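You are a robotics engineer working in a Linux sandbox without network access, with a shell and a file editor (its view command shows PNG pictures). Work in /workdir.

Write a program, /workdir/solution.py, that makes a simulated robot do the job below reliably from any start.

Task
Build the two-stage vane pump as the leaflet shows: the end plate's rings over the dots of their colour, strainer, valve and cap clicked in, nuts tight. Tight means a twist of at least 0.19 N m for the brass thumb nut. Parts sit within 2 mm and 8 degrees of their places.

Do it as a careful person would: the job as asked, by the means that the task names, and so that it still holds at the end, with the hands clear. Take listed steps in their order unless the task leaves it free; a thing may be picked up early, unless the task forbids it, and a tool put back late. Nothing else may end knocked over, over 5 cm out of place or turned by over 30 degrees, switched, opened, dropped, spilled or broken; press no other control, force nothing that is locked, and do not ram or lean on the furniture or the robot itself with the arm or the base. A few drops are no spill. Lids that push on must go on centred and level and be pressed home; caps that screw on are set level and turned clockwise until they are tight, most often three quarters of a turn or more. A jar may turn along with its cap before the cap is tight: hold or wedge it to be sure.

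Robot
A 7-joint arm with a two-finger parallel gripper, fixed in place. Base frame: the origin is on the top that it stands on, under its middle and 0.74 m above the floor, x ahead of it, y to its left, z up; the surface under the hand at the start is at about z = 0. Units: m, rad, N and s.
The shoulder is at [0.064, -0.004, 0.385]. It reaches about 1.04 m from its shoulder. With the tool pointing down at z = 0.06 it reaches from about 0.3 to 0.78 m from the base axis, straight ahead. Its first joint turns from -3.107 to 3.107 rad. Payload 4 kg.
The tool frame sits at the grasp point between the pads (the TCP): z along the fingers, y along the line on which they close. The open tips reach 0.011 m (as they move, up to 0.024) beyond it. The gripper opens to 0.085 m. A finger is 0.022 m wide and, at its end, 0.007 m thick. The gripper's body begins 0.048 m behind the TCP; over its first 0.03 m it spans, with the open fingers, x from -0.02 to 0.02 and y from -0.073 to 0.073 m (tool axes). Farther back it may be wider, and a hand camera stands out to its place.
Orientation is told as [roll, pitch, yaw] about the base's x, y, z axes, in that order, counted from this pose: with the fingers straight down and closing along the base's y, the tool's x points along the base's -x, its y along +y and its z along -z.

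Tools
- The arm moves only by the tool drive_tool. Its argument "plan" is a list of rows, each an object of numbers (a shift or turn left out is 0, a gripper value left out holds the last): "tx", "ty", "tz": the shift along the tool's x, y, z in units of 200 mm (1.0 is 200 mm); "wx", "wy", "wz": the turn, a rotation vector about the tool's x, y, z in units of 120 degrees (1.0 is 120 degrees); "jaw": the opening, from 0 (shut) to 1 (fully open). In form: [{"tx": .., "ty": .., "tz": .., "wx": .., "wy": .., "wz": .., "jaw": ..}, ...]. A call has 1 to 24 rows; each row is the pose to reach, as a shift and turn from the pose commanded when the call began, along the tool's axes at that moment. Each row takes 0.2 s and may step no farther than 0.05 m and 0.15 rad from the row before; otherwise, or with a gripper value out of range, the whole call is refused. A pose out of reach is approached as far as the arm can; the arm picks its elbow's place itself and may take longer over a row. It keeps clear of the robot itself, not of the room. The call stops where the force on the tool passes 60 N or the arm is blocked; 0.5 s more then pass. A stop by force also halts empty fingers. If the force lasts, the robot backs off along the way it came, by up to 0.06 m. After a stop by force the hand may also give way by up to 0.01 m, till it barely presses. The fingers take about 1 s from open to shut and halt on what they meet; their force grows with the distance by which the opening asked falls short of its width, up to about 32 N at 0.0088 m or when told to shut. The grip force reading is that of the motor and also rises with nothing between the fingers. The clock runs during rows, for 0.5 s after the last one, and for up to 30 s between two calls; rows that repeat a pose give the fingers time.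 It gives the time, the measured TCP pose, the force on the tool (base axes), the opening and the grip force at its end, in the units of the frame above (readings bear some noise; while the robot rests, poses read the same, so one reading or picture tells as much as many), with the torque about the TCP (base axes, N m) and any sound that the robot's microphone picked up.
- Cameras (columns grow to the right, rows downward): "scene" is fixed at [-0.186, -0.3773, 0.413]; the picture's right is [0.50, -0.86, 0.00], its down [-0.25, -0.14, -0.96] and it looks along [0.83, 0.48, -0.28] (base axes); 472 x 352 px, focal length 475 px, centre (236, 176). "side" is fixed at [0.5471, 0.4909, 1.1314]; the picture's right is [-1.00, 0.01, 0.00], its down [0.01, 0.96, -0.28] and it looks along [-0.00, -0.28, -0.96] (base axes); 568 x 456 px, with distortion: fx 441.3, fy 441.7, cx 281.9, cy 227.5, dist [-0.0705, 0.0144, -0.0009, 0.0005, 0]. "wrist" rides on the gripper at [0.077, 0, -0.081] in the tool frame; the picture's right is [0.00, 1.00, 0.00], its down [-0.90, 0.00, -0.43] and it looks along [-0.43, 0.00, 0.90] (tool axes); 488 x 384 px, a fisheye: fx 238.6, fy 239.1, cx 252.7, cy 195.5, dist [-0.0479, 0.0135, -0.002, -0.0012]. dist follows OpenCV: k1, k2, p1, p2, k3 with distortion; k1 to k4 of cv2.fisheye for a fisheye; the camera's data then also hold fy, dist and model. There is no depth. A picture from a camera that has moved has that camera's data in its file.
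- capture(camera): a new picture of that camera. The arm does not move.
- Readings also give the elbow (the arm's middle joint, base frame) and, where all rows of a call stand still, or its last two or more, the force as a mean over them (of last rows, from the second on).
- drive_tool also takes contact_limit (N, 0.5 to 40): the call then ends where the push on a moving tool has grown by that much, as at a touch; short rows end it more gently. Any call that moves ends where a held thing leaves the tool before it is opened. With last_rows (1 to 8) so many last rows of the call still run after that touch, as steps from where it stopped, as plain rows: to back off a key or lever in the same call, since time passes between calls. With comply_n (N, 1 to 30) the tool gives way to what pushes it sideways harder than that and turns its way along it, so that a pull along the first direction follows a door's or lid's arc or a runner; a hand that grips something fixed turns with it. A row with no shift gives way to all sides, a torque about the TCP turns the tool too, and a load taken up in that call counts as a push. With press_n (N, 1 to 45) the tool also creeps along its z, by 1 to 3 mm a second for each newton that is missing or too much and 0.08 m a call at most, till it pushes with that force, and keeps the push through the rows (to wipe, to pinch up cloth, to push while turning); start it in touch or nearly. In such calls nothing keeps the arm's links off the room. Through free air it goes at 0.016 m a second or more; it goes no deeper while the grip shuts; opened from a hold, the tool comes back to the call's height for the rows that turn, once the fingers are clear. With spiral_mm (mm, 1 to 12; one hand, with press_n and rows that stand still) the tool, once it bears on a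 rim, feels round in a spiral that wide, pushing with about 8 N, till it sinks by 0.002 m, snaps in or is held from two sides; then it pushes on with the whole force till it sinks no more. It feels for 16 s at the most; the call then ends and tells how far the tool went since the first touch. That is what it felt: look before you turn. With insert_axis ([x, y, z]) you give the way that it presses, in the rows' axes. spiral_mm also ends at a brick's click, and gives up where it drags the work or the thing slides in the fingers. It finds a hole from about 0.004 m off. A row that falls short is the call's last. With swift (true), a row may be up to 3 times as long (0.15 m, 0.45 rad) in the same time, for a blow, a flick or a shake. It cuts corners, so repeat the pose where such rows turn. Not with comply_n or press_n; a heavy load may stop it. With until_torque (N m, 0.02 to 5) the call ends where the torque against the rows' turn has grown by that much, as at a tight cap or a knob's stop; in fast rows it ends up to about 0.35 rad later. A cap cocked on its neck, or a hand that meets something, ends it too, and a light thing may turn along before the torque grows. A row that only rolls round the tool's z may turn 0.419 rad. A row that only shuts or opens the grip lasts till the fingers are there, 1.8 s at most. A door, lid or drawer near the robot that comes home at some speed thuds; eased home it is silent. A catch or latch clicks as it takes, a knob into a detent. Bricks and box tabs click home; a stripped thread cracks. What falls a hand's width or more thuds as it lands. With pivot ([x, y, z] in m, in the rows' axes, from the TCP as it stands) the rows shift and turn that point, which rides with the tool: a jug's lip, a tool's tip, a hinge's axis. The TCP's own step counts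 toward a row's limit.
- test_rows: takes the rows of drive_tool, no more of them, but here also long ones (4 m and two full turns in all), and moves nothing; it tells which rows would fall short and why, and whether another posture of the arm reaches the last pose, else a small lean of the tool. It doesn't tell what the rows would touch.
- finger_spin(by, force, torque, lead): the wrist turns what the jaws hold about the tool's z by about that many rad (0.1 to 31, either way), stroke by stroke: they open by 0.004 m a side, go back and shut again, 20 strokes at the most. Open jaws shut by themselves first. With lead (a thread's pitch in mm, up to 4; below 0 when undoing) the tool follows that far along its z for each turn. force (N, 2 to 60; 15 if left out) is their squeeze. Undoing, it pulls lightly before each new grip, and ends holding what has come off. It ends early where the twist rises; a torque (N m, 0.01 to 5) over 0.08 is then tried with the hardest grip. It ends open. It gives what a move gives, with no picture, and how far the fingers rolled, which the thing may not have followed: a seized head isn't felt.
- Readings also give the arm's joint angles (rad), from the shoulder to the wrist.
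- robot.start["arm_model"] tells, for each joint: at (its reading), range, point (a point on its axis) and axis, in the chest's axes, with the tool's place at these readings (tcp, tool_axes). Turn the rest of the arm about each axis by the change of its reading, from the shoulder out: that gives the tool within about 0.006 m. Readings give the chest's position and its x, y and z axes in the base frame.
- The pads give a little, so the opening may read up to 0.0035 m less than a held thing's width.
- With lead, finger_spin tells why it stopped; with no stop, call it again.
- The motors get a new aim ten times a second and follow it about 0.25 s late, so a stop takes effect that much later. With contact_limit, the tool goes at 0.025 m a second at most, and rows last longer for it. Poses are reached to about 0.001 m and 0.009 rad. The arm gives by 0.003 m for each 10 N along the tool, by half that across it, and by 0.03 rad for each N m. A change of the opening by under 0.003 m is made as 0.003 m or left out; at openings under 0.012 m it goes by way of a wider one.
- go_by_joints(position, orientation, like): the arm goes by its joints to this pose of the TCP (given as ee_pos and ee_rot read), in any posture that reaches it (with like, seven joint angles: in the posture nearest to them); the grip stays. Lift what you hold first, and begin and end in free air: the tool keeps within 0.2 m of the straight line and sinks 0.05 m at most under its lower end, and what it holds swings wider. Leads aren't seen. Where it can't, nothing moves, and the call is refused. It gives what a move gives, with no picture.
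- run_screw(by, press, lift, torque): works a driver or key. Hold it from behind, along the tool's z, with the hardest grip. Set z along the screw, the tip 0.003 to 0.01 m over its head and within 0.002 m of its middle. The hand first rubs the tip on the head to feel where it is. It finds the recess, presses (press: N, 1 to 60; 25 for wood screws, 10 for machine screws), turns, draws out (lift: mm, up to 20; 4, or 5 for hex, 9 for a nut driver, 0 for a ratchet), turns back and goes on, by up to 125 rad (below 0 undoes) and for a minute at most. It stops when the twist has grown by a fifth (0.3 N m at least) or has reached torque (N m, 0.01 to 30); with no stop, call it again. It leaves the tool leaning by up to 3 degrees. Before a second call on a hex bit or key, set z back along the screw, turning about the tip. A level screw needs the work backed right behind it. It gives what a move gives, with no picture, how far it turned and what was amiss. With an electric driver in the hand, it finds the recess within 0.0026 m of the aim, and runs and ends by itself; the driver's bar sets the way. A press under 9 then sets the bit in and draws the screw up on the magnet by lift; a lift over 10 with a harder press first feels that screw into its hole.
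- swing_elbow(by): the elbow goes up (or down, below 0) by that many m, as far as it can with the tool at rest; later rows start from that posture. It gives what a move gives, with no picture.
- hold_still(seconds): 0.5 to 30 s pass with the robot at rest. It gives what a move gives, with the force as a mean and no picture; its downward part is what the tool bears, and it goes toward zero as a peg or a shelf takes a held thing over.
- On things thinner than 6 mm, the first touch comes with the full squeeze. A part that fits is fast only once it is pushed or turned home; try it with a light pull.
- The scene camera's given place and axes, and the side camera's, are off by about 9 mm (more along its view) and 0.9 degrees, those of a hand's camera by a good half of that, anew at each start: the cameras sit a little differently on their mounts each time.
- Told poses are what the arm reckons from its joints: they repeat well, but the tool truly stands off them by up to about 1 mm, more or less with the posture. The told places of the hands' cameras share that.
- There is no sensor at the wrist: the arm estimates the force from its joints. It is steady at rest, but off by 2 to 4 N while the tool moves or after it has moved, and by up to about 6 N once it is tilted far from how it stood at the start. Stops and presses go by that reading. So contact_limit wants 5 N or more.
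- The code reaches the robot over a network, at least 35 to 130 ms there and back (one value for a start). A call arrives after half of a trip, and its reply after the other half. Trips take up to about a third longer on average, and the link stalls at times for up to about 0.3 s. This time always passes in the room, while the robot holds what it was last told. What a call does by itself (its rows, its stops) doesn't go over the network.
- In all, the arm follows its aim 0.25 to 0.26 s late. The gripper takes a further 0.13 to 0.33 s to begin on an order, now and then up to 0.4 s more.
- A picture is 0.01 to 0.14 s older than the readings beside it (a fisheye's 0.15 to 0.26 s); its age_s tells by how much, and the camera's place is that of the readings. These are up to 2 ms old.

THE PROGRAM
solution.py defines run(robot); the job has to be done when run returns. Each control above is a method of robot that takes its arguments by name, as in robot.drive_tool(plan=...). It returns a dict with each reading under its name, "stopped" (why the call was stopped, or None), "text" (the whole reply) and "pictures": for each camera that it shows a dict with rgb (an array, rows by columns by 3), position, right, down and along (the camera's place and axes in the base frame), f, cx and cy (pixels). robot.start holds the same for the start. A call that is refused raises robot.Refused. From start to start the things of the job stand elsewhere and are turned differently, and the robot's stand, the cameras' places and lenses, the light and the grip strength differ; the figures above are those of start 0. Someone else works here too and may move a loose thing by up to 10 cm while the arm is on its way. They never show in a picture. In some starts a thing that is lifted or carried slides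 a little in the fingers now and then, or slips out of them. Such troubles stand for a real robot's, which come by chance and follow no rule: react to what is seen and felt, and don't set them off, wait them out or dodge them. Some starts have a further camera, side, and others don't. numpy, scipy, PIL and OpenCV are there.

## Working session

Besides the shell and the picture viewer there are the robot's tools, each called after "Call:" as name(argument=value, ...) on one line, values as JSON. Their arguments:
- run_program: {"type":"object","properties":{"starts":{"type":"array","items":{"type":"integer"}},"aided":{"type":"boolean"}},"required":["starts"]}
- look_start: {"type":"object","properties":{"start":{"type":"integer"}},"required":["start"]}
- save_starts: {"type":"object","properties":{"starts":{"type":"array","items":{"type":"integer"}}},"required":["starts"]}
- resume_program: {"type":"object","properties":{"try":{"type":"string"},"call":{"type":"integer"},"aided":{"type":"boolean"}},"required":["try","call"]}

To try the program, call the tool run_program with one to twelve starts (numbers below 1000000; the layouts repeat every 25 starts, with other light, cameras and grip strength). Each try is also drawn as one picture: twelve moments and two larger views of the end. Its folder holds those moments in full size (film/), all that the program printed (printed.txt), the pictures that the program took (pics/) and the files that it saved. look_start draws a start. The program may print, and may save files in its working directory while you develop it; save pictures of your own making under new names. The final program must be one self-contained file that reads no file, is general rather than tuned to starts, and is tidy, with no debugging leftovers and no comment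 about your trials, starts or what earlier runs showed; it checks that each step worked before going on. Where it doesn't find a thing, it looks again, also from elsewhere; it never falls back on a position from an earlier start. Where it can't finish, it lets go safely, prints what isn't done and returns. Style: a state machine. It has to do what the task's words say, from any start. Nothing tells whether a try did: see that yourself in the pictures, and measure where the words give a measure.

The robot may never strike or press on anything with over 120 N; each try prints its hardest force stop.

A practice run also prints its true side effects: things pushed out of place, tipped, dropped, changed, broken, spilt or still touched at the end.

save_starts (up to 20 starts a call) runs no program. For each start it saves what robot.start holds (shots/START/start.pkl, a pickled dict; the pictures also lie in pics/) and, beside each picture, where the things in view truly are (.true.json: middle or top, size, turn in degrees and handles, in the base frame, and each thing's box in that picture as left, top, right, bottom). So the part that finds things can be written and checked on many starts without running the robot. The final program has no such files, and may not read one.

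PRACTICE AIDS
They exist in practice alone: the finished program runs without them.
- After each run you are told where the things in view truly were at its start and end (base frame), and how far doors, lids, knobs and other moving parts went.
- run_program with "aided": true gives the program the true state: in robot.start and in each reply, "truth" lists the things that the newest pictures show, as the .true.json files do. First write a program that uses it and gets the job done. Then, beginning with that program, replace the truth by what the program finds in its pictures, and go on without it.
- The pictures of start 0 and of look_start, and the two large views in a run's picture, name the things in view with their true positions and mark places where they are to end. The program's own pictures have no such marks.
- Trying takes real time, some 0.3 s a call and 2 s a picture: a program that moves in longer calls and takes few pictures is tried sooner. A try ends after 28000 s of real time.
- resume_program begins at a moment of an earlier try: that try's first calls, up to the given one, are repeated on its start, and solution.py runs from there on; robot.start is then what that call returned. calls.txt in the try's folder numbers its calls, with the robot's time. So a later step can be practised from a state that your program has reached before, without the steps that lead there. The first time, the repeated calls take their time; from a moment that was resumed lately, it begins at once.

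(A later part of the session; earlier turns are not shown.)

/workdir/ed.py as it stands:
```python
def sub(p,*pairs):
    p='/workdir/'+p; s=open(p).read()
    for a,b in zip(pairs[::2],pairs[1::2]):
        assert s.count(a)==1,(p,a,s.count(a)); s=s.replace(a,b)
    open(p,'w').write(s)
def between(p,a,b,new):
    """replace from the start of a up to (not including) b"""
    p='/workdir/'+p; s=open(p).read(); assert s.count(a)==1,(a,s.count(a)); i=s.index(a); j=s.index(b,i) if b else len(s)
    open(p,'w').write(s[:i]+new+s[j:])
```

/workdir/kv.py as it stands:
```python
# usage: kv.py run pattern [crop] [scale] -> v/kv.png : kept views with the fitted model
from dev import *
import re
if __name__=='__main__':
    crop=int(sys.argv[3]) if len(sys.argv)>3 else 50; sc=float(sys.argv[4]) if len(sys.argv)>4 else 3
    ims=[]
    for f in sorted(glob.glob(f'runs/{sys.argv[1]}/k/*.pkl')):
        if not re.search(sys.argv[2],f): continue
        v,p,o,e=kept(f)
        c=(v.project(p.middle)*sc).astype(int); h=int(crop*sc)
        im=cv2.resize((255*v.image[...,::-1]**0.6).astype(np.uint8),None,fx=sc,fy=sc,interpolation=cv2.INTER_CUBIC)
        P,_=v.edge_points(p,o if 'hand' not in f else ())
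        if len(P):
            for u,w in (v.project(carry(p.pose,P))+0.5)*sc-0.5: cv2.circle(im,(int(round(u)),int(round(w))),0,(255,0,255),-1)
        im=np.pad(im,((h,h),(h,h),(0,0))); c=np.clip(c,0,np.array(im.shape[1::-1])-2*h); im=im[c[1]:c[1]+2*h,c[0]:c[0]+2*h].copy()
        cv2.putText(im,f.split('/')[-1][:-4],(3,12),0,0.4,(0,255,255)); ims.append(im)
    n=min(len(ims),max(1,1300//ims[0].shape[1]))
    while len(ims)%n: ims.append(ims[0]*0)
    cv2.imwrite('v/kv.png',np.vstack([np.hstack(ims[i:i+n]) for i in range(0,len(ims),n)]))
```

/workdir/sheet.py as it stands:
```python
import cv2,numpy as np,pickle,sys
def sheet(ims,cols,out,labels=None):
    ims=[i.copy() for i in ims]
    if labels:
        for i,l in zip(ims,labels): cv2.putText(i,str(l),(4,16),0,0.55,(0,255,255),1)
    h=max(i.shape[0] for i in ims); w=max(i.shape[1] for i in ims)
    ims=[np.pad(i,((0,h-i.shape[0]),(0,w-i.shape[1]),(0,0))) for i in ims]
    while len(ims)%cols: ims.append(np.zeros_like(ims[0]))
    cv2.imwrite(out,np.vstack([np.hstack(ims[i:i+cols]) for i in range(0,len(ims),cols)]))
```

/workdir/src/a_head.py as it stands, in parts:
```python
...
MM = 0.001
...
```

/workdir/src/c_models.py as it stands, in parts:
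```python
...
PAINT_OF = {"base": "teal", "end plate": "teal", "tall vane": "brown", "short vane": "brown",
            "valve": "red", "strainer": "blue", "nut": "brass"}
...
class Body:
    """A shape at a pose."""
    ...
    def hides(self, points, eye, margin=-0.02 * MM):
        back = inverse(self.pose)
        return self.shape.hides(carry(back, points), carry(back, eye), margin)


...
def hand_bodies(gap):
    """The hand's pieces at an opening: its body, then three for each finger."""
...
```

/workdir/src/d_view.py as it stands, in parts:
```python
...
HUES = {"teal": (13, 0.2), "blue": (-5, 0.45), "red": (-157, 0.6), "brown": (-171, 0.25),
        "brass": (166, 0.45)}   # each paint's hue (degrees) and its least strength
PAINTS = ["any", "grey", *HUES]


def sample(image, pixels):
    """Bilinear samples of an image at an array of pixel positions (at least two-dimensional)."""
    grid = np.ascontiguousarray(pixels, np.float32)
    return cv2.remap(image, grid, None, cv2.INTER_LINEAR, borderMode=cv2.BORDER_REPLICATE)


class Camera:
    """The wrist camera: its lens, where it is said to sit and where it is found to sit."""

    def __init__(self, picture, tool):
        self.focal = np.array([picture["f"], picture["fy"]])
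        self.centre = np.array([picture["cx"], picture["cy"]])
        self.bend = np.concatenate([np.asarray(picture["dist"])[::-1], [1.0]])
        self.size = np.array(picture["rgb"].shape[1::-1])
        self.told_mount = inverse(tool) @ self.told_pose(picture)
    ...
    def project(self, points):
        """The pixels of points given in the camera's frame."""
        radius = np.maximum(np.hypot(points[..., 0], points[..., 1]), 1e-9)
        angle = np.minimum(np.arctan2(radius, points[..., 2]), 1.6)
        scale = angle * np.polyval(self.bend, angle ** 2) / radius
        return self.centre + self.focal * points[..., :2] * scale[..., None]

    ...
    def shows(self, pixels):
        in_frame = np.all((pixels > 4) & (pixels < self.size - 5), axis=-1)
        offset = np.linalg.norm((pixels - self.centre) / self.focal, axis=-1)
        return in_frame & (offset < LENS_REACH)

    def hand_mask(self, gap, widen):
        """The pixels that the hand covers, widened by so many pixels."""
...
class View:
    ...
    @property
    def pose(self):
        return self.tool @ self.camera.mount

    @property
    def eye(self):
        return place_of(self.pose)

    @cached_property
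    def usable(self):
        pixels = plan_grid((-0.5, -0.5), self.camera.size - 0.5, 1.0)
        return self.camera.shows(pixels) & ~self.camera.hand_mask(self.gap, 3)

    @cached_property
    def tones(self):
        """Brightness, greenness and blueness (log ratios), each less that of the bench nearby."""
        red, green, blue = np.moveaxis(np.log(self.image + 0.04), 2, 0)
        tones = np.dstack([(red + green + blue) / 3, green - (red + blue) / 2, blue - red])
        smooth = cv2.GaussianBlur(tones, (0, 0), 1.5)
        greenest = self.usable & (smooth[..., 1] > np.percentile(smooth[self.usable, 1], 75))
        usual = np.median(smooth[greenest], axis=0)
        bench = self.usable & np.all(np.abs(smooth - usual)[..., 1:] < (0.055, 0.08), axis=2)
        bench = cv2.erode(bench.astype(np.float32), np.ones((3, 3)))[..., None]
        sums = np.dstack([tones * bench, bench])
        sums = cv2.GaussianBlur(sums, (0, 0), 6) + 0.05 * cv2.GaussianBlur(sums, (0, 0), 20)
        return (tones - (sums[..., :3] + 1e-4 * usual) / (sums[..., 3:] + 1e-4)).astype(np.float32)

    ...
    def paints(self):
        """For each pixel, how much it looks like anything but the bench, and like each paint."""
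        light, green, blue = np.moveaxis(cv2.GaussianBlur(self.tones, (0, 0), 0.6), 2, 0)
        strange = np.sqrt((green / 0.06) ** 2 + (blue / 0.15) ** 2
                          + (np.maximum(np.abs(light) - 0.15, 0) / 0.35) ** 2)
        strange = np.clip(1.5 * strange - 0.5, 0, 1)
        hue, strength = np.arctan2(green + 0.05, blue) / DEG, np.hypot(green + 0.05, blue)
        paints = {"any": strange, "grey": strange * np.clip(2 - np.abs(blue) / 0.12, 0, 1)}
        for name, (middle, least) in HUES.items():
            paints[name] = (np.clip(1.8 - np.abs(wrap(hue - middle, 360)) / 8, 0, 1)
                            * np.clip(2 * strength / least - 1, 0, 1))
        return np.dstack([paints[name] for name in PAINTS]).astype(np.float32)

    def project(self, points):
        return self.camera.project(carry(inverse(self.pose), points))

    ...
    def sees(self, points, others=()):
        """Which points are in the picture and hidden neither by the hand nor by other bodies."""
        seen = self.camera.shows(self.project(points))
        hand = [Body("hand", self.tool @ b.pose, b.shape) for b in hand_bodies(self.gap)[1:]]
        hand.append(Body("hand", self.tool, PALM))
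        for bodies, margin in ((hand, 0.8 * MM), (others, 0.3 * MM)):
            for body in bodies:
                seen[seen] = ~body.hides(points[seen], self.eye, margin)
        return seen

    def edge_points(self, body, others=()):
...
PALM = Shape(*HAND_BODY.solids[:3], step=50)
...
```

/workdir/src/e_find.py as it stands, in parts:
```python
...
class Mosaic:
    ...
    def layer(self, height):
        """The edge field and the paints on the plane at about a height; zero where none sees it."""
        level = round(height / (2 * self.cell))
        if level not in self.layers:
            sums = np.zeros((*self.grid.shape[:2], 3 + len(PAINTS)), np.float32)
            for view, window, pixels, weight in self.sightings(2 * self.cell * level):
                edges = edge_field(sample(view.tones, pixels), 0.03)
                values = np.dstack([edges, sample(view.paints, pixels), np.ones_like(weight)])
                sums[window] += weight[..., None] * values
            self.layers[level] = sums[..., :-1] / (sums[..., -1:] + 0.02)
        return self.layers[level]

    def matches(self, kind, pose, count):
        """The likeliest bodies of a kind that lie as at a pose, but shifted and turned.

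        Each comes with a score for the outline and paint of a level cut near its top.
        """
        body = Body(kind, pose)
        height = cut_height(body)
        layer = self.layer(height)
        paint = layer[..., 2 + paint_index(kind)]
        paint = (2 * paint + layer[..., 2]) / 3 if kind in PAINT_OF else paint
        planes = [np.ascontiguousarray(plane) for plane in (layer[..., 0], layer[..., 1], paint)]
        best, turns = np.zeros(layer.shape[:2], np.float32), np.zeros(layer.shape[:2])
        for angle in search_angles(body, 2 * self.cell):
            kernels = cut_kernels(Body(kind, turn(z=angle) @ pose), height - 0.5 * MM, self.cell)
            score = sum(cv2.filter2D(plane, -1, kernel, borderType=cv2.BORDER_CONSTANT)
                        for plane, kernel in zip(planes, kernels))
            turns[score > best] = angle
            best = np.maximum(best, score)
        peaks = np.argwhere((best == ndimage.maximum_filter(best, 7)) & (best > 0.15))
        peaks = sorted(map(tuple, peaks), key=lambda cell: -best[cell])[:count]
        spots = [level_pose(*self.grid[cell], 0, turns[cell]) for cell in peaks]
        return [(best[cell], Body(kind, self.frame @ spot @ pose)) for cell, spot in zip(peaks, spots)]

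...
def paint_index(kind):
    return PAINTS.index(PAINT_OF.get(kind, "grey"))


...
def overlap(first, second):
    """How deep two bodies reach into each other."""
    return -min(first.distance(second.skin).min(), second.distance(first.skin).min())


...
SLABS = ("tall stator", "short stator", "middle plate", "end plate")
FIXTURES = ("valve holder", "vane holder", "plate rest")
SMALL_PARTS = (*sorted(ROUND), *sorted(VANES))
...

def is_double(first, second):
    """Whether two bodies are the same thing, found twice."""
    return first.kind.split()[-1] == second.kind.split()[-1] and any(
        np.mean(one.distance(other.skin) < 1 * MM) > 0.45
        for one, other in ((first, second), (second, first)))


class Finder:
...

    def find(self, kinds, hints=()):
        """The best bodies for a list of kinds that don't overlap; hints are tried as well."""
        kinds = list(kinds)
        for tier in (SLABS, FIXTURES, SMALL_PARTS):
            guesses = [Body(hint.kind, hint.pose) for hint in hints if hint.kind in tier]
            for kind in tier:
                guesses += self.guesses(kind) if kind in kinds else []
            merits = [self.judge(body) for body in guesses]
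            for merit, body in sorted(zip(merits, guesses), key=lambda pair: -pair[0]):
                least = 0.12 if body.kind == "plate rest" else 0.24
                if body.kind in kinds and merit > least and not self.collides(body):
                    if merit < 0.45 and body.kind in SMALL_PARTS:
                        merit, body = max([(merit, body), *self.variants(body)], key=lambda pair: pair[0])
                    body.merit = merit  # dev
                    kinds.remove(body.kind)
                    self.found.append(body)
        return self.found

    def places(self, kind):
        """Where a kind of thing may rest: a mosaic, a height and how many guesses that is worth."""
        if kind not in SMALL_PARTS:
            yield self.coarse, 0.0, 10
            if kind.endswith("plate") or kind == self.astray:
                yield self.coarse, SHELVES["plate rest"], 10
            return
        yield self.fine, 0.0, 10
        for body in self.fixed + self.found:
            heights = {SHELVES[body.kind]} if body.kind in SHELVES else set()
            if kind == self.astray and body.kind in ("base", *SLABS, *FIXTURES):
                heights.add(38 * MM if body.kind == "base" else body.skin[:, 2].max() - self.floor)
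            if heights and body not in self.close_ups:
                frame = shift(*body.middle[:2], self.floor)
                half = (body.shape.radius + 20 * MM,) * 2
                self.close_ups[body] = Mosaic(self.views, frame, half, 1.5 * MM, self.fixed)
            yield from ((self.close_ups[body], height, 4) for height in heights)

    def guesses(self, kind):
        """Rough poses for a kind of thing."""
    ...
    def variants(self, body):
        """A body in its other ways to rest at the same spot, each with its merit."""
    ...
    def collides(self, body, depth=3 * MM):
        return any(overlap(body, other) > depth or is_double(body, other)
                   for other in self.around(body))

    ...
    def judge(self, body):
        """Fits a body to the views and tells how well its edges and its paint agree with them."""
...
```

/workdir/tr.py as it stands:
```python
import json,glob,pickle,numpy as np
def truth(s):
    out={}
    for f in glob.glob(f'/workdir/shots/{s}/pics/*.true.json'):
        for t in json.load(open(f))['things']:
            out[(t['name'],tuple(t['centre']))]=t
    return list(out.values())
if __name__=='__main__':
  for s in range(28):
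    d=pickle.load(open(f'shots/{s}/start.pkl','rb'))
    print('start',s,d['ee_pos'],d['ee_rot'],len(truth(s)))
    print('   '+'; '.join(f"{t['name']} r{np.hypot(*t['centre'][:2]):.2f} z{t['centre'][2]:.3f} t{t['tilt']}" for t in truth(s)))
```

```bash
cd /workdir && for d in runs/030*; do echo "$d $(ls $d/pics | wc -l) $(tail -1 $d/log.txt | cut -c1-120) | $(head -c 200 $d/printed.txt)"; done; ls -la --time-style=full-iso runs/030*/log.txt | awk '{print $7,$9}' | sort | cut -c1-8,19-; dmesg 2>/dev/null | tail -5
```

```text
runs/030_start10 44    [57 92s] calibrated [ 1.    1.08 -1.54  0.21 -0.02  0.05 -0.    0.02 -0.67 -0.02  0.09  0.27] 0.7502970755410036 | 
runs/030_start11 44    [57 89s] calibrated [-2.52  2.64 -8.29  0.2  -0.08  0.   -0.03  0.01 -0.06  0.01 -0.07 -0.31] 0.7350673028030976 | 
runs/030_start12 44    [57 91s] calibrated [-0.06 -1.87 -4.19 -0.13 -0.34 -0.11 -0.05  0.06 -0.38 -0.06 -0.06 -1.09] 0.6914800091341259 | 
runs/030_start13 44    [56 86s] calibrated [ 1.33 -0.82 -3.36 -0.93 -0.06 -0.48 -0.02  0.01 -0.49  0.06 -0.04 -0.22] 0.7554327207959884 | 
runs/030_start14 44    [57 97s] calibrated [-0.93  1.29  7.7  -0.03  0.1   0.1  -0.01  0.02  0.12 -0.04  0.04 -0.17] 0.7456869260864492 | 
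runs/030_start15 44    [57 86s] calibrated [-5.08  0.63  9.07 -0.12  0.26 -0.13 -0.05 -0.03 -0.47 -0.03 -0.11 -0.32] 0.7009092656739633 | 
runs/030_start17 44    [56 90s] calibrated [ 1.76 -1.4   5.21 -0.25  0.76 -0.06 -0.08  0.01 -0.53 -0.04  0.06 -0.53] 0.7441268369231444 | 
runs/030_start18 44    [56 96s] calibrated [-0.36  4.84 -4.54  0.07  0.07  0.19 -0.    0.03 -0.43 -0.01 -0.09 -0.03] 0.7456331669724632 | 
runs/030_start21 44    [57 99s] calibrated [-3.17 -3.05 -2.19  0.2   0.57  0.25 -0.03  0.05 -0.44  0.06 -0.04  0.14] 0.7408417616336542 | 
runs/030_start5 44    [56 86s] calibrated [ 2.15 -0.67  2.28  0.21  0.03  0.16 -0.02 -0.01 -0.67 -0.02 -0.02 -0.06] 0.7641851872565169 | 
runs/030_start7 44    [57 88s] calibrated [ 2.7   5.18 -2.41 -0.88  0.52  0.32 -0.01  0.04 -0.2  -0.07 -0.03  0.3 ] 0.7185290792260448 | 
runs/030_start9 44    [57 88s] calibrated [-1.62  0.01  3.8  -0.06  0.08  0.47  0.03 -0.02 -0.46  0.01  0.02  0.69] 0.713268249720911 | 
11:37:41 runs/030_start12/log.txt
11:37:48 runs/030_start21/log.txt
11:37:49 runs/030_start14/log.txt
11:37:49 runs/030_start15/log.txt
11:37:55 runs/030_start7/log.txt
11:38:06 runs/030_start18/log.txt
11:38:06 runs/030_start5/log.txt
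11:38:06 runs/030_start17/log.txt
11:38:10 runs/030_start11/log.txt
11:38:21 runs/030_start9/log.txt
11:38:22 runs/030_start13/log.txt
11:38:23 runs/030_start10/log.txt
```

```bash
cd /workdir && export OMP_NUM_THREADS=1 OPENBLAS_NUM_THREADS=1; rm -rf runs/030_*; cat t33.py; grep -n "\.image\|\.tones\|\.paints\|\.usable" src/*.py dev.py kv.py x_*.py | cut -c1-150
```

```text
from dev import *
for s in map(int,sys.argv[1:]):
  cal,sur,B,L,th=data(s); t0=time.process_time()
  F=Finder(cal[3:]+sur,B,[B,L,Body('robot stand',np.eye(4))]); kinds=[st.kind for st in leaflet_steps()]+list(FIXTURES)
  found=F.find(kinds); o=[]
  for b in found:
      kinds.remove(b.kind); T=[t for t in th if t.kind==b.kind]; t=min(T,key=lambda t:np.linalg.norm(b.middle-t.t['centre'])) if T else None
      d=np.linalg.norm(b.middle-t.t['centre'])/MM if t else 0
      tilt=np.degrees(np.arccos(b.pose[2,2])); bad=t and (d>2.5 or abs(tilt-t.t['tilt'])>4 or (repeat_angle(b.kind) and abs(wrap(yaw_of(b.pose)/DEG-t.t['yaw'],repeat_angle(b.kind)/DEG))>3))
      if bad or b.merit<0.42: o.append(f"{b.kind} {b.merit:.2f}"+(f" d{d:.0f} tilt{tilt:.0f}/{t.t['tilt']} yaw{wrap(yaw_of(b.pose)/DEG-t.t['yaw'],360):.0f}" if bad else ''))
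  cl=F.coarse.clutter(F.fixed+found)
  print(s,'%.0fs'%(time.process_time()-t0),'missing',kinds,'clutter',len(cl),'; '.join(o),flush=True)
  pickle.dump(dict(base=B.pose,leaflet=L.pose,things=[(b.kind,b.pose) for b in found],clutter=cl),open(f'v/scene{s}.pkl','wb'))
src/d_view.py:79:        self.image = cv2.GaussianBlur(picture["rgb"].astype(np.float32) / 255, (0, 0), 0.5)
src/d_view.py:80:        grain = self.image - cv2.GaussianBlur(self.image, (0, 0), 1.0)
src/d_view.py:99:        red, green, blue = np.moveaxis(np.log(self.image + 0.04), 2, 0)
src/d_view.py:102:        greenest = self.usable & (smooth[..., 1] > np.percentile(smooth[self.usable, 1], 75))
src/d_view.py:104:        bench = self.usable & np.all(np.abs(smooth - usual)[..., 1:] < (0.055, 0.08), axis=2)
src/d_view.py:113:        light, green, blue = np.moveaxis(cv2.GaussianBlur(self.tones, (0, 0), 0.6), 2, 0)
src/d_view.py:155:        profile = sum(sample(self.image, across + k * along) for k in (-1, 0, 1)) / 3
src/e_find.py:56:            weight *= sample(view.usable.astype(np.float32), pixels) > 0.99
src/e_find.py:65:                edges = edge_field(sample(view.tones, pixels), 0.03)
src/e_find.py:66:                values = np.dstack([edges, sample(view.paints, pixels), np.ones_like(weight)])
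src/e_find.py:100:                bench[window] += (weight > 0) * (sample(view.paints[..., 0].copy(), pixels) < 0.5)
src/e_find.py:174:            shares.append(sample(view.paints, view.project(shown)[None])[0, :, PAINTS.index(paint)])
src/e_find.py:199:        paints = sample(view.paints, pixels[None])[0]
src/e_find.py:249:            shown = view.camera.shows(pixels) * sample(view.usable.astype(np.float32), pixels)
src/e_find.py:250:            values += shown * sample(view.paints, pixels)[..., 0], shown
dev.py:9:    im=cv2.resize((255*view.image[...,::-1]**gamma).astype(np.uint8),None,fx=scale,fy=scale,interpolation=cv2.INTER_CUBIC)
dev.py:23:    return (255*np.clip(cv2.remap(view.image,uv,None,cv2.INTER_CUBIC),0,1)[...,::-1]**0.7).astype(np.uint8)
kv.py:11:        im=cv2.resize((255*v.image[...,::-1]**0.6).astype(np.uint8),None,fx=sc,fy=sc,interpolation=cv2.INTER_CUBIC)
```

```bash
cd /workdir && export OMP_NUM_THREADS=1 OPENBLAS_NUM_THREADS=1; python3 - <<'E'
from ed import *
between('src/d_view.py','def sample(','class Camera','''def packed(values, kind):
    """Values as small integers, to save memory: a byte holds 0 to 1, a short -4 to 4."""
    return np.round(values * FULL_SCALE[kind]).astype(kind)


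def unpacked(image):
    return image.astype(np.float32) / FULL_SCALE[image.dtype.type]


def sample(image, pixels):
    """Bilinear samples of a packed image at an array of pixels (at least two-dimensional)."""
    grid = np.ascontiguousarray(pixels, np.float32)
    return unpacked(cv2.remap(image, grid, None, cv2.INTER_LINEAR, borderMode=cv2.BORDER_REPLICATE))


''')
sub('src/d_view.py','''PAINTS = ["any", "grey", *HUES]
''','''PAINTS = ["any", "grey", *HUES]
FULL_SCALE = {np.uint8: 255, np.int8: 127, np.int16: 8191}
''',
'''    """Values as small integers, to save memory: a byte holds 0 to 1, a short -4 to 4."""''','''    """Values of about the size of one as integers of some kind, to save memory."""''',
'''        self.image = cv2.GaussianBlur(picture["rgb"].astype(np.float32) / 255, (0, 0), 0.5)
        grain = self.image - cv2.GaussianBlur(self.image, (0, 0), 1.0)
''','''        image = cv2.GaussianBlur(picture["rgb"].astype(np.float32) / 255, (0, 0), 0.5)
        grain = image - cv2.GaussianBlur(image, (0, 0), 1.0)
        self.image = packed(image, np.int16)
''',
'''        return self.camera.shows(pixels) & ~self.camera.hand_mask(self.gap, 3)''','''        return packed(self.camera.shows(pixels) & ~self.camera.hand_mask(self.gap, 3), np.uint8)''',
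'np.log(self.image + 0.04)','np.log(unpacked(self.image) + 0.04)',
'''        smooth = cv2.GaussianBlur(tones, (0, 0), 1.5)
        greenest = self.usable & (smooth[..., 1] > np.percentile(smooth[self.usable, 1], 75))''','''        smooth, usable = cv2.GaussianBlur(tones, (0, 0), 1.5), self.usable > 0
        greenest = usable & (smooth[..., 1] > np.percentile(smooth[usable, 1], 75))''',
'bench = self.usable & np.all','bench = usable & np.all',
'''        return (tones - (sums[..., :3] + 1e-4 * usual) / (sums[..., 3:] + 1e-4)).astype(np.float32)''','''        return packed(tones - (sums[..., :3] + 1e-4 * usual) / (sums[..., 3:] + 1e-4), np.int16)''',
'cv2.GaussianBlur(self.tones, (0, 0), 0.6)','cv2.GaussianBlur(unpacked(self.tones), (0, 0), 0.6)',
'''        return np.dstack([paints[name] for name in PAINTS]).astype(np.float32)''','''        return np.dstack([packed(paints[name], np.uint8) for name in PAINTS])''',
'''        seen = self.camera.shows(self.project(points))
        hand = [Body("hand", self.tool @ b.pose, b.shape) for b in hand_bodies(self.gap)[1:]]
        hand.append(Body("hand", self.tool, PALM))
        for bodies, margin in ((hand, 0.8 * MM), (others, 0.3 * MM)):
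            for body in bodies:
                seen[seen] = ~body.hides(points[seen], self.eye, margin)
        return seen
''','''        pixels = self.project(points)
        seen = self.camera.shows(pixels)
        if not seen.any():
            return seen
        free = sample(self.usable, pixels[None])[0] == 1
        for bodies, margin, doubted in ((self.hand, 0.8 * MM, ~free), (others, 0.3 * MM, True)):
            for body in bodies:
                asked = seen & doubted
                if asked.any():
                    seen[asked] = ~body.hides(points[asked], self.eye, margin)
        return seen
''',
'''    @cached_property
    def usable(self):''','''    @cached_property
    def hand(self):
        return [Body("hand", self.tool, PALM)] + [Body("hand", self.tool @ piece.pose, piece.shape)
                                                  for piece in hand_bodies(self.gap)[1:]]

    @cached_property
    def usable(self):''')
sub('src/e_find.py','sample(view.usable.astype(np.float32), pixels) > 0.99','sample(view.usable, pixels) > 0.99',
'sample(view.usable.astype(np.float32), pixels)\n','sample(view.usable, pixels)\n',
'''            self.layers[level] = sums[..., :-1] / (sums[..., -1:] + 0.02)
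        return self.layers[level]''','''            sums /= sums[..., -1:] + 0.02
            self.layers[level] = [packed(sums[..., k], np.int8) for k in range(2 + len(PAINTS))]
        return self.layers[level]''',
'''        layer = self.layer(height)
        paint = layer[..., 2 + paint_index(kind)]
        paint = (2 * paint + layer[..., 2]) / 3 if kind in PAINT_OF else paint
        planes = [np.ascontiguousarray(plane) for plane in (layer[..., 0], layer[..., 1], paint)]
        best, turns = np.zeros(layer.shape[:2], np.float32), np.zeros(layer.shape[:2])
''','''        *edges, strange, paint = (unpacked(self.layer(height)[k]) for k in (0, 1, 2, 2 + paint_index(kind)))
        planes = (*edges, (2 * paint + strange) / 3 if kind in PAINT_OF else paint)
        best, turns = np.zeros((2, *paint.shape), np.float32)
''')
between('src/e_find.py','    def find(self','    def places(','''    def find(self, kinds, hints=()):
        """The best bodies for a list of kinds that don't overlap.

        A hint that still fits well saves the search, unless its sort of part has gone astray.
        """
        missing = list(kinds)
        for tier in (SLABS, FIXTURES, SMALL_PARTS):
            judged = self.judged(Body(hint.kind, hint.pose) for hint in hints if hint.kind in tier)
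            self.accept([(merit, body) for merit, body in judged
                         if merit > 0.45 and sort_of(body.kind) != sort_of(self.astray)], missing)
            judged += self.judged(body for kind in tier if kind in missing for body in self.guesses(kind))
            self.accept(judged, missing)
        return self.found

    def judged(self, bodies):
        return [(self.judge(body), body) for body in bodies]

    def accept(self, judged, missing):
        for merit, body in sorted(judged, key=lambda pair: -pair[0]):
            least = 0.12 if body.kind == "plate rest" else 0.24
            if body.kind in missing and merit > least and body not in self.found and not self.collides(body):
                if merit < 0.45 and body.kind in SMALL_PARTS:
                    merit, body = max([(merit, body), *self.variants(body)], key=lambda pair: pair[0])
                body.merit = merit  # dev
                missing.remove(body.kind)
                self.found.append(body)

''')
sub('src/e_find.py','''def is_double(first, second):
    """Whether two bodies are the same thing, found twice."""
    return first.kind.split()[-1] == second.kind.split()[-1] and any(''','''def sort_of(kind):
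    return kind and kind.split()[-1]


def is_double(first, second):
    """Whether two bodies are the same thing, found twice."""
    return sort_of(first.kind) == sort_of(second.kind) and any(''')
for f,a in (('dev.py','view.image'),('kv.py','v.image')):
    s=open(f).read().replace(a,f'unpacked({a})'); open(f,'w').write(s)
E
python3 t43.py | head -16
```

```text
import (83, 83)
views 15 (111, 116)
paints (160, 170)
found 20 (220, 287) 71.77635812499999
[(6, (240, 413, 2)), (7, (480, 827, 2)), (7, (155, 155, 2)), (8, (112, 112, 2)), (8, (113, 113, 2)), (7, (145, 145, 2))]
clutter (220, 287) 72.74850551799999
        1    0.000    0.000   71.443   71.443 e_find.py:287(find)
        6    0.001    0.000   70.298   11.716 e_find.py:301(judged)
      330    0.010    0.000   41.343    0.125 e_find.py:368(judge)
      311    0.001    0.000   30.083    0.097 e_find.py:297(<genexpr>)
       16    0.003    0.000   30.082    1.880 e_find.py:332(guesses)
      131    0.380    0.003   29.732    0.227 e_find.py:72(matches)
    29252    0.264    0.000   27.499    0.001 {built-in method builtins.sum}
      477    0.032    0.000   27.132    0.057 d_view.py:241(refine)
    40767    4.055    0.000   21.855    0.001 b_shape.py:145(hides)
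     7748    0.008    0.000   21.253    0.003 e_find.py:84(<genexpr>)
```

```bash
cd /workdir && ls && wc -l src/*.py && free -m && cat src/a_head.py | head -120
```

```text
an.py
bases.json
dev.py
ed.py
exp.py
kv.py
lg.sh
lib0.py
mk.py
off.json
old
pics
pl.sh
runs
sheet.py
shots
solution.py
src
start0
t1.py
t15.py
t2.py
t33.py
t34.py
t40.py
t41.py
t42.py
t43.py
tr.py
v
x_aid.py
x_col2.py
x_dev.py
x_drop.py
x_tab.py
    85 src/a_head.py
   176 src/b_shape.py
   172 src/c_models.py
   283 src/d_view.py
   384 src/e_find.py
   190 src/g_arm.py
   395 src/h_plan.py
   567 src/k_job.py
  2252 total
               total        used        free      shared  buff/cache   available
Mem:            3984         356        3509          13         344        3628
Swap:              0           0           0
"""Builds the two-stage vane pump with a 7-joint arm and its wrist camera.

Every thing on the bench is modelled as a few rounded blocks.  The models are fitted to the
edges in the wrist pictures to find where things are, and are used again to keep the hand clear
of them.  A state machine (Assembler) takes the parts through the leaflet's steps one by one.
Lengths are in metres, except in the model tables, which are in millimetres.
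"""
import itertools
from dataclasses import dataclass, field
from functools import cached_property, lru_cache

import cv2
import numpy as np
from scipy import ndimage
from scipy.spatial import cKDTree
from scipy.spatial.transform import Rotation

MM = 0.001
DEG = np.pi / 180
UP = np.array([0.0, 0.0, 1.0])


# ---------------------------------------------------------------------------------------------
# Poses (4 x 4 matrices)
# ---------------------------------------------------------------------------------------------

def shift(x=0.0, y=0.0, z=0.0):
    pose = np.eye(4)
    pose[:3, 3] = x, y, z
    return pose


def turn(x=0.0, y=0.0, z=0.0):
    """The pose that turns by a rotation vector."""
    pose = np.eye(4)
    pose[:3, :3] = cv2.Rodrigues(np.array([x, y, z], float))[0]
    return pose


def nudge(step):
    """The pose for a shift and a rotation vector, six numbers in all."""
    pose = turn(*step[3:6])
    pose[:3, 3] = step[:3]
    return pose


def level_pose(x, y, z, yaw):
    return shift(x, y, z) @ turn(z=yaw)


def inverse(pose):
    back = np.eye(4)
    back[:3, :3] = pose[:3, :3].T
    back[:3, 3] = -pose[:3, :3].T @ pose[:3, 3]
    return back


def carry(pose, points):
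    return points @ pose[:3, :3].T + pose[:3, 3]


def place_of(pose):
    return pose[:3, 3]


def moved_to(pose, place):
    return shift(*(place - place_of(pose))) @ pose


def yaw_of(pose):
    return np.arctan2(pose[1, 0], pose[0, 0])


def turn_of(pose):
    return Rotation.from_matrix(pose[:3, :3]).as_rotvec()


def apart(first, second):
    """The distance between the origins of two poses."""
    return np.linalg.norm(place_of(first) - place_of(second))


def wrap(angle, period=2 * np.pi):
    return (angle + period / 2) % period - period / 2
```

```bash
cd /workdir && cat src/d_view.py
```

```text
# ---------------------------------------------------------------------------------------------
# Pictures and edge fitting
# ---------------------------------------------------------------------------------------------

LENS_REACH = 1.02          # rad off the axis up to which the fisheye gives a usable picture
HUES = {"teal": (13, 0.2), "blue": (-5, 0.45), "red": (-157, 0.6), "brown": (-171, 0.25),
        "brass": (166, 0.45)}   # each paint's hue (degrees) and its least strength
PAINTS = ["any", "grey", *HUES]
FULL_SCALE = {np.uint8: 255, np.int8: 127, np.int16: 8191}


def packed(values, kind):
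    """Values of about the size of one as integers of some kind, to save memory."""
    return np.round(values * FULL_SCALE[kind]).astype(kind)


def unpacked(image):
    return image.astype(np.float32) / FULL_SCALE[image.dtype.type]


def sample(image, pixels):
    """Bilinear samples of a packed image at an array of pixels (at least two-dimensional)."""
    grid = np.ascontiguousarray(pixels, np.float32)
    return unpacked(cv2.remap(image, grid, None, cv2.INTER_LINEAR, borderMode=cv2.BORDER_REPLICATE))


class Camera:
    """The wrist camera: its lens, where it is said to sit and where it is found to sit."""

    def __init__(self, picture, tool):
        self.focal = np.array([picture["f"], picture["fy"]])
        self.centre = np.array([picture["cx"], picture["cy"]])
        self.bend = np.concatenate([np.asarray(picture["dist"])[::-1], [1.0]])
        self.size = np.array(picture["rgb"].shape[1::-1])
        self.told_mount = inverse(tool) @ self.told_pose(picture)
        self.mount = self.told_mount

    @staticmethod
    def told_pose(picture):
        pose = shift(*picture["position"])
        axes = np.column_stack([picture["right"], picture["down"], picture["along"]])
        pose[:3, :3] = Rotation.from_matrix(axes).as_matrix()
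        return pose

    def project(self, points):
        """The pixels of points given in the camera's frame."""
        radius = np.maximum(np.hypot(points[..., 0], points[..., 1]), 1e-9)
        angle = np.minimum(np.arctan2(radius, points[..., 2]), 1.6)
        scale = angle * np.polyval(self.bend, angle ** 2) / radius
        return self.centre + self.focal * points[..., :2] * scale[..., None]

    def rays(self, pixels):
        offset = (pixels - self.centre) / self.focal
        bent = np.maximum(np.linalg.norm(offset, axis=-1, keepdims=True), 1e-9)
        angle = bent
        for _ in range(6):
            angle = bent / np.polyval(self.bend, angle ** 2)
        return np.concatenate([offset * np.sin(angle) / bent, np.cos(angle)], axis=-1)

    def shows(self, pixels):
        in_frame = np.all((pixels > 4) & (pixels < self.size - 5), axis=-1)
        offset = np.linalg.norm((pixels - self.centre) / self.focal, axis=-1)
        return in_frame & (offset < LENS_REACH)

    def hand_mask(self, gap, widen):
        """The pixels that the hand covers, widened by so many pixels."""
        mask = np.zeros(self.size[::-1], np.uint8)
        for body in hand_bodies(gap):
            for block in body.shape.solids[:5 if body.shape is HAND_BODY else None]:
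                outline, _ = block.outline(8 * MM)
                outline = np.vstack([outline] + [[centre] for centre, _ in block.corners()])
                heights = np.linspace(max(block.low, -0.11), block.high, 4)
                points = np.vstack([raised(outline, z) for z in heights])
                points = carry(inverse(self.mount) @ body.pose, points)
                points = points[points[:, 2] > 10 * MM]
                if len(points) > 2 and block.at[0] < 50 * MM:
                    hull = cv2.convexHull(np.round(self.project(points) * 16).astype(np.int32))
                    cv2.fillConvexPoly(mask, hull, 1, shift=4)
        return cv2.dilate(mask, np.ones((2 * widen + 1,) * 2, np.uint8)) > 0


class View:
    """One wrist picture with the tool's pose and the opening at that moment."""

    def __init__(self, camera, picture, gap):
        self.camera, self.gap = camera, gap
        self.tool = camera.told_pose(picture) @ inverse(camera.told_mount)
        image = cv2.GaussianBlur(picture["rgb"].astype(np.float32) / 255, (0, 0), 0.5)
        grain = image - cv2.GaussianBlur(image, (0, 0), 1.0)
        self.image = packed(image, np.int16)
        self.noise = max(float(np.median(np.abs(grain[60:220, 120:370]))), 0.0012)

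    @property
    def pose(self):
        return self.tool @ self.camera.mount

    @property
    def eye(self):
        return place_of(self.pose)

    @cached_property
    def hand(self):
        return [Body("hand", self.tool, PALM)] + [Body("hand", self.tool @ piece.pose, piece.shape)
                                                  for piece in hand_bodies(self.gap)[1:]]

    @cached_property
    def usable(self):
        pixels = plan_grid((-0.5, -0.5), self.camera.size - 0.5, 1.0)
        return packed(self.camera.shows(pixels) & ~self.camera.hand_mask(self.gap, 3), np.uint8)

    @cached_property
    def tones(self):
        """Brightness, greenness and blueness (log ratios), each less that of the bench nearby."""
        red, green, blue = np.moveaxis(np.log(unpacked(self.image) + 0.04), 2, 0)
        tones = np.dstack([(red + green + blue) / 3, green - (red + blue) / 2, blue - red])
        smooth, usable = cv2.GaussianBlur(tones, (0, 0), 1.5), self.usable > 0
        greenest = usable & (smooth[..., 1] > np.percentile(smooth[usable, 1], 75))
        usual = np.median(smooth[greenest], axis=0)
        bench = usable & np.all(np.abs(smooth - usual)[..., 1:] < (0.055, 0.08), axis=2)
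        bench = cv2.erode(bench.astype(np.float32), np.ones((3, 3)))[..., None]
        sums = np.dstack([tones * bench, bench])
        sums = cv2.GaussianBlur(sums, (0, 0), 6) + 0.05 * cv2.GaussianBlur(sums, (0, 0), 20)
        return packed(tones - (sums[..., :3] + 1e-4 * usual) / (sums[..., 3:] + 1e-4), np.int16)

    @cached_property
    def paints(self):
        """For each pixel, how much it looks like anything but the bench, and like each paint."""
        light, green, blue = np.moveaxis(cv2.GaussianBlur(unpacked(self.tones), (0, 0), 0.6), 2, 0)
        strange = np.sqrt((green / 0.06) ** 2 + (blue / 0.15) ** 2
                          + (np.maximum(np.abs(light) - 0.15, 0) / 0.35) ** 2)
        strange = np.clip(1.5 * strange - 0.5, 0, 1)
        hue, strength = np.arctan2(green + 0.05, blue) / DEG, np.hypot(green + 0.05, blue)
        paints = {"any": strange, "grey": strange * np.clip(2 - np.abs(blue) / 0.12, 0, 1)}
        for name, (middle, least) in HUES.items():
            paints[name] = (np.clip(1.8 - np.abs(wrap(hue - middle, 360)) / 8, 0, 1)
                            * np.clip(2 * strength / least - 1, 0, 1))
        return np.dstack([packed(paints[name], np.uint8) for name in PAINTS])

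    def project(self, points):
        return self.camera.project(carry(inverse(self.pose), points))

    def at_height(self, pixels, height):
        """Where the rays through pixels meet a level plane."""
        rays = self.camera.rays(np.asarray(pixels, float)) @ self.pose[:3, :3].T
        return self.eye + rays * (height - self.eye[2]) / np.minimum(rays[..., 2:], -1e-3)

    def sees(self, points, others=()):
        """Which points are in the picture and hidden neither by the hand nor by other bodies."""
        pixels = self.project(points)
        seen = self.camera.shows(pixels)
        if not seen.any():
            return seen
        free = sample(self.usable, pixels[None])[0] == 1
        for bodies, margin, doubted in ((self.hand, 0.8 * MM, ~free), (others, 0.3 * MM, True)):
            for body in bodies:
                asked = seen & doubted
                if asked.any():
                    seen[asked] = ~body.hides(points[asked], self.eye, margin)
        return seen

    def edge_points(self, body, others=()):
        """The points and tangents (in the body's frame) of the edges that this view shows."""
        eye = carry(inverse(body.pose), self.eye)
        points, tangents = body.shape.edges(eye)
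        seen = ~body.shape.hides(points, eye)
        seen[seen] = self.sees(carry(body.pose, points[seen]), others)
        return points[seen], tangents[seen]

    def edge_steps(self, pixels, normals, reach):
        """For each pixel, how far along its normal the likeliest edge lies, and its strength."""
        offsets = np.arange(-reach - 1.5, reach + 1.6, 0.5)
        across = pixels[:, None] + offsets[:, None] * normals[:, None]
        along = (normals[:, ::-1] * [-1, 1])[:, None]
        profile = sum(sample(self.image, across + k * along) for k in (-1, 0, 1)) / 3
        slope = np.linalg.norm(profile[:, 2:] - profile[:, :-2], axis=2)
        before, here, after = slope[:, :-2], slope[:, 1:-1], slope[:, 2:]
        offsets = offsets[2:-2]
        merit = np.sqrt(here) * (here >= before) * (here > after) / (1 + (offsets / reach) ** 2)
        best = (np.arange(len(pixels)), merit.argmax(axis=1))
        bend = np.minimum(before[best] - 2 * here[best] + after[best], -1e-6)
        step = offsets[best[1]] + np.clip(0.25 * (before[best] - after[best]) / bend, -0.25, 0.25)
        strength = np.clip(here[best] / (8 * self.noise) - 0.4, 0, 1) * (merit[best] > 0)
        return step, strength


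PALM = Shape(*HAND_BODY.solids[:3], step=50)


@dataclass
class Fit:
    """The outcome of an edge fit; support is the share of the shown edges that were found."""
    values: np.ndarray
    support: float
    count: int
    spread: np.ndarray


def pixels_and_normals(camera, pose, points, tangents):
    pixels = camera.project(carry(pose, points))
    along = camera.project(carry(pose, points + 0.2 * MM * tangents)) - pixels
    length = np.maximum(np.linalg.norm(along, axis=1, keepdims=True), 1e-9)
    return pixels, along[:, ::-1] * [-1, 1] / length


def fit_edges(sightings, doubt, reaches, values):
    """Finds the values that lay model edges on picture edges.

    A sighting is (view, points, tangents, placing); placing(values) is the pose of the points in
    the camera's frame.  The values are expected to lie within their doubt of zero.
    Each round looks for edges as many pixels to each side as its reach.
    """
    sightings = [s for s in sightings if len(s[1]) > 3]
    doubt = np.asarray(doubt, float)
    if not sightings:
        return Fit(values, 0.0, 0, doubt)
    for reach in reaches:
        slopes, steps, strengths = [], [], []
        for view, points, tangents, placing in sightings:
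            pixels, normals = pixels_and_normals(view.camera, placing(values), points, tangents)
            step, strength = view.edge_steps(pixels, normals, reach)
            moved = np.stack([carry(placing(values + 1e-3 * change), points)
                              for change in np.diag(doubt)])
            slopes.append(np.sum((view.camera.project(moved) - pixels) * normals, axis=2).T * 1e3)
            steps.append(step)
            strengths.append(strength)
        slope, step, strength = np.vstack(slopes), np.hstack(steps), np.hstack(strengths)
        change = np.zeros(len(doubt))
        for width in np.array([0.8, 0.5, 0.35, 0.3]) * reach:
            weight = strength / (1 + ((step - slope @ change) / width) ** 2) ** 2
            normal = slope.T @ (slope * weight[:, None]) + np.eye(len(doubt))
            change = np.linalg.solve(normal, slope.T @ (weight * step) - values / doubt)
        values = values + change * doubt
    found = strength * np.exp(-0.5 * ((step - slope @ change) / 0.6) ** 2)
    return Fit(values, found.mean(), len(found), np.sqrt(np.diag(np.linalg.inv(normal))) * doubt)


WIDE, NARROW = (6, 5, 4, 3, 2), (2.5, 2, 1.5, 1.5)


def refine(body, views, others=(), doubt=(5, 5, 0, 0, 0, 8), rounds=(WIDE, NARROW), axes=None):
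    """Moves a body onto its edges in the views and returns the fit.

    The doubt is that of its shift (mm) and its turn about its middle (degrees), along the base's
    axes or those of the given pose; a zero holds that freedom.
    """
    doubt = np.array(doubt) * np.repeat([MM, DEG], 3)
    free = np.eye(6)[:, doubt > 0]
    frame = np.eye(4) if axes is None else axes.copy()
    frame[:3, 3] = body.middle
    first = body.pose
    gone = np.zeros(free.shape[1])

    def moved(values):
        return frame @ nudge(free @ values) @ inverse(frame) @ first

    for reaches in rounds:
        sightings = [(view, *view.edge_points(body, others),
                      lambda values, back=inverse(view.pose): back @ moved(values))
                     for view in views]
        fit = fit_edges(sightings, doubt[doubt > 0], reaches, gone)
        gone = fit.values
        body.pose = moved(gone)
    return fit


def calibrate(base, views, rounds=((8, 6, 5), WIDE, NARROW)):
    """Finds the camera's true mount, and the base's place, from views all round the base."""
    camera = views[0].camera
    doubt = np.array([6 * MM] * 3 + [DEG] * 3 + [10 * MM, 10 * MM, MM, 0.1 * DEG, 0.1 * DEG, 3 * DEG])
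    first = level_pose(*place_of(base.pose)[:2], 0, yaw_of(base.pose))
    camera.mount, base.pose, values = camera.told_mount, first, np.zeros(12)

    def placing(view):
        return lambda x: (inverse(view.tool @ camera.told_mount @ nudge(x[:6]))
                          @ first @ nudge(x[6:]))

    for reaches in rounds:
        sightings = [(view, *view.edge_points(base), placing(view)) for view in views]
        fit = fit_edges(sightings, doubt, reaches, values)
        values = fit.values
        camera.mount, base.pose = camera.told_mount @ nudge(values[:6]), first @ nudge(values[6:])
    return fit
```

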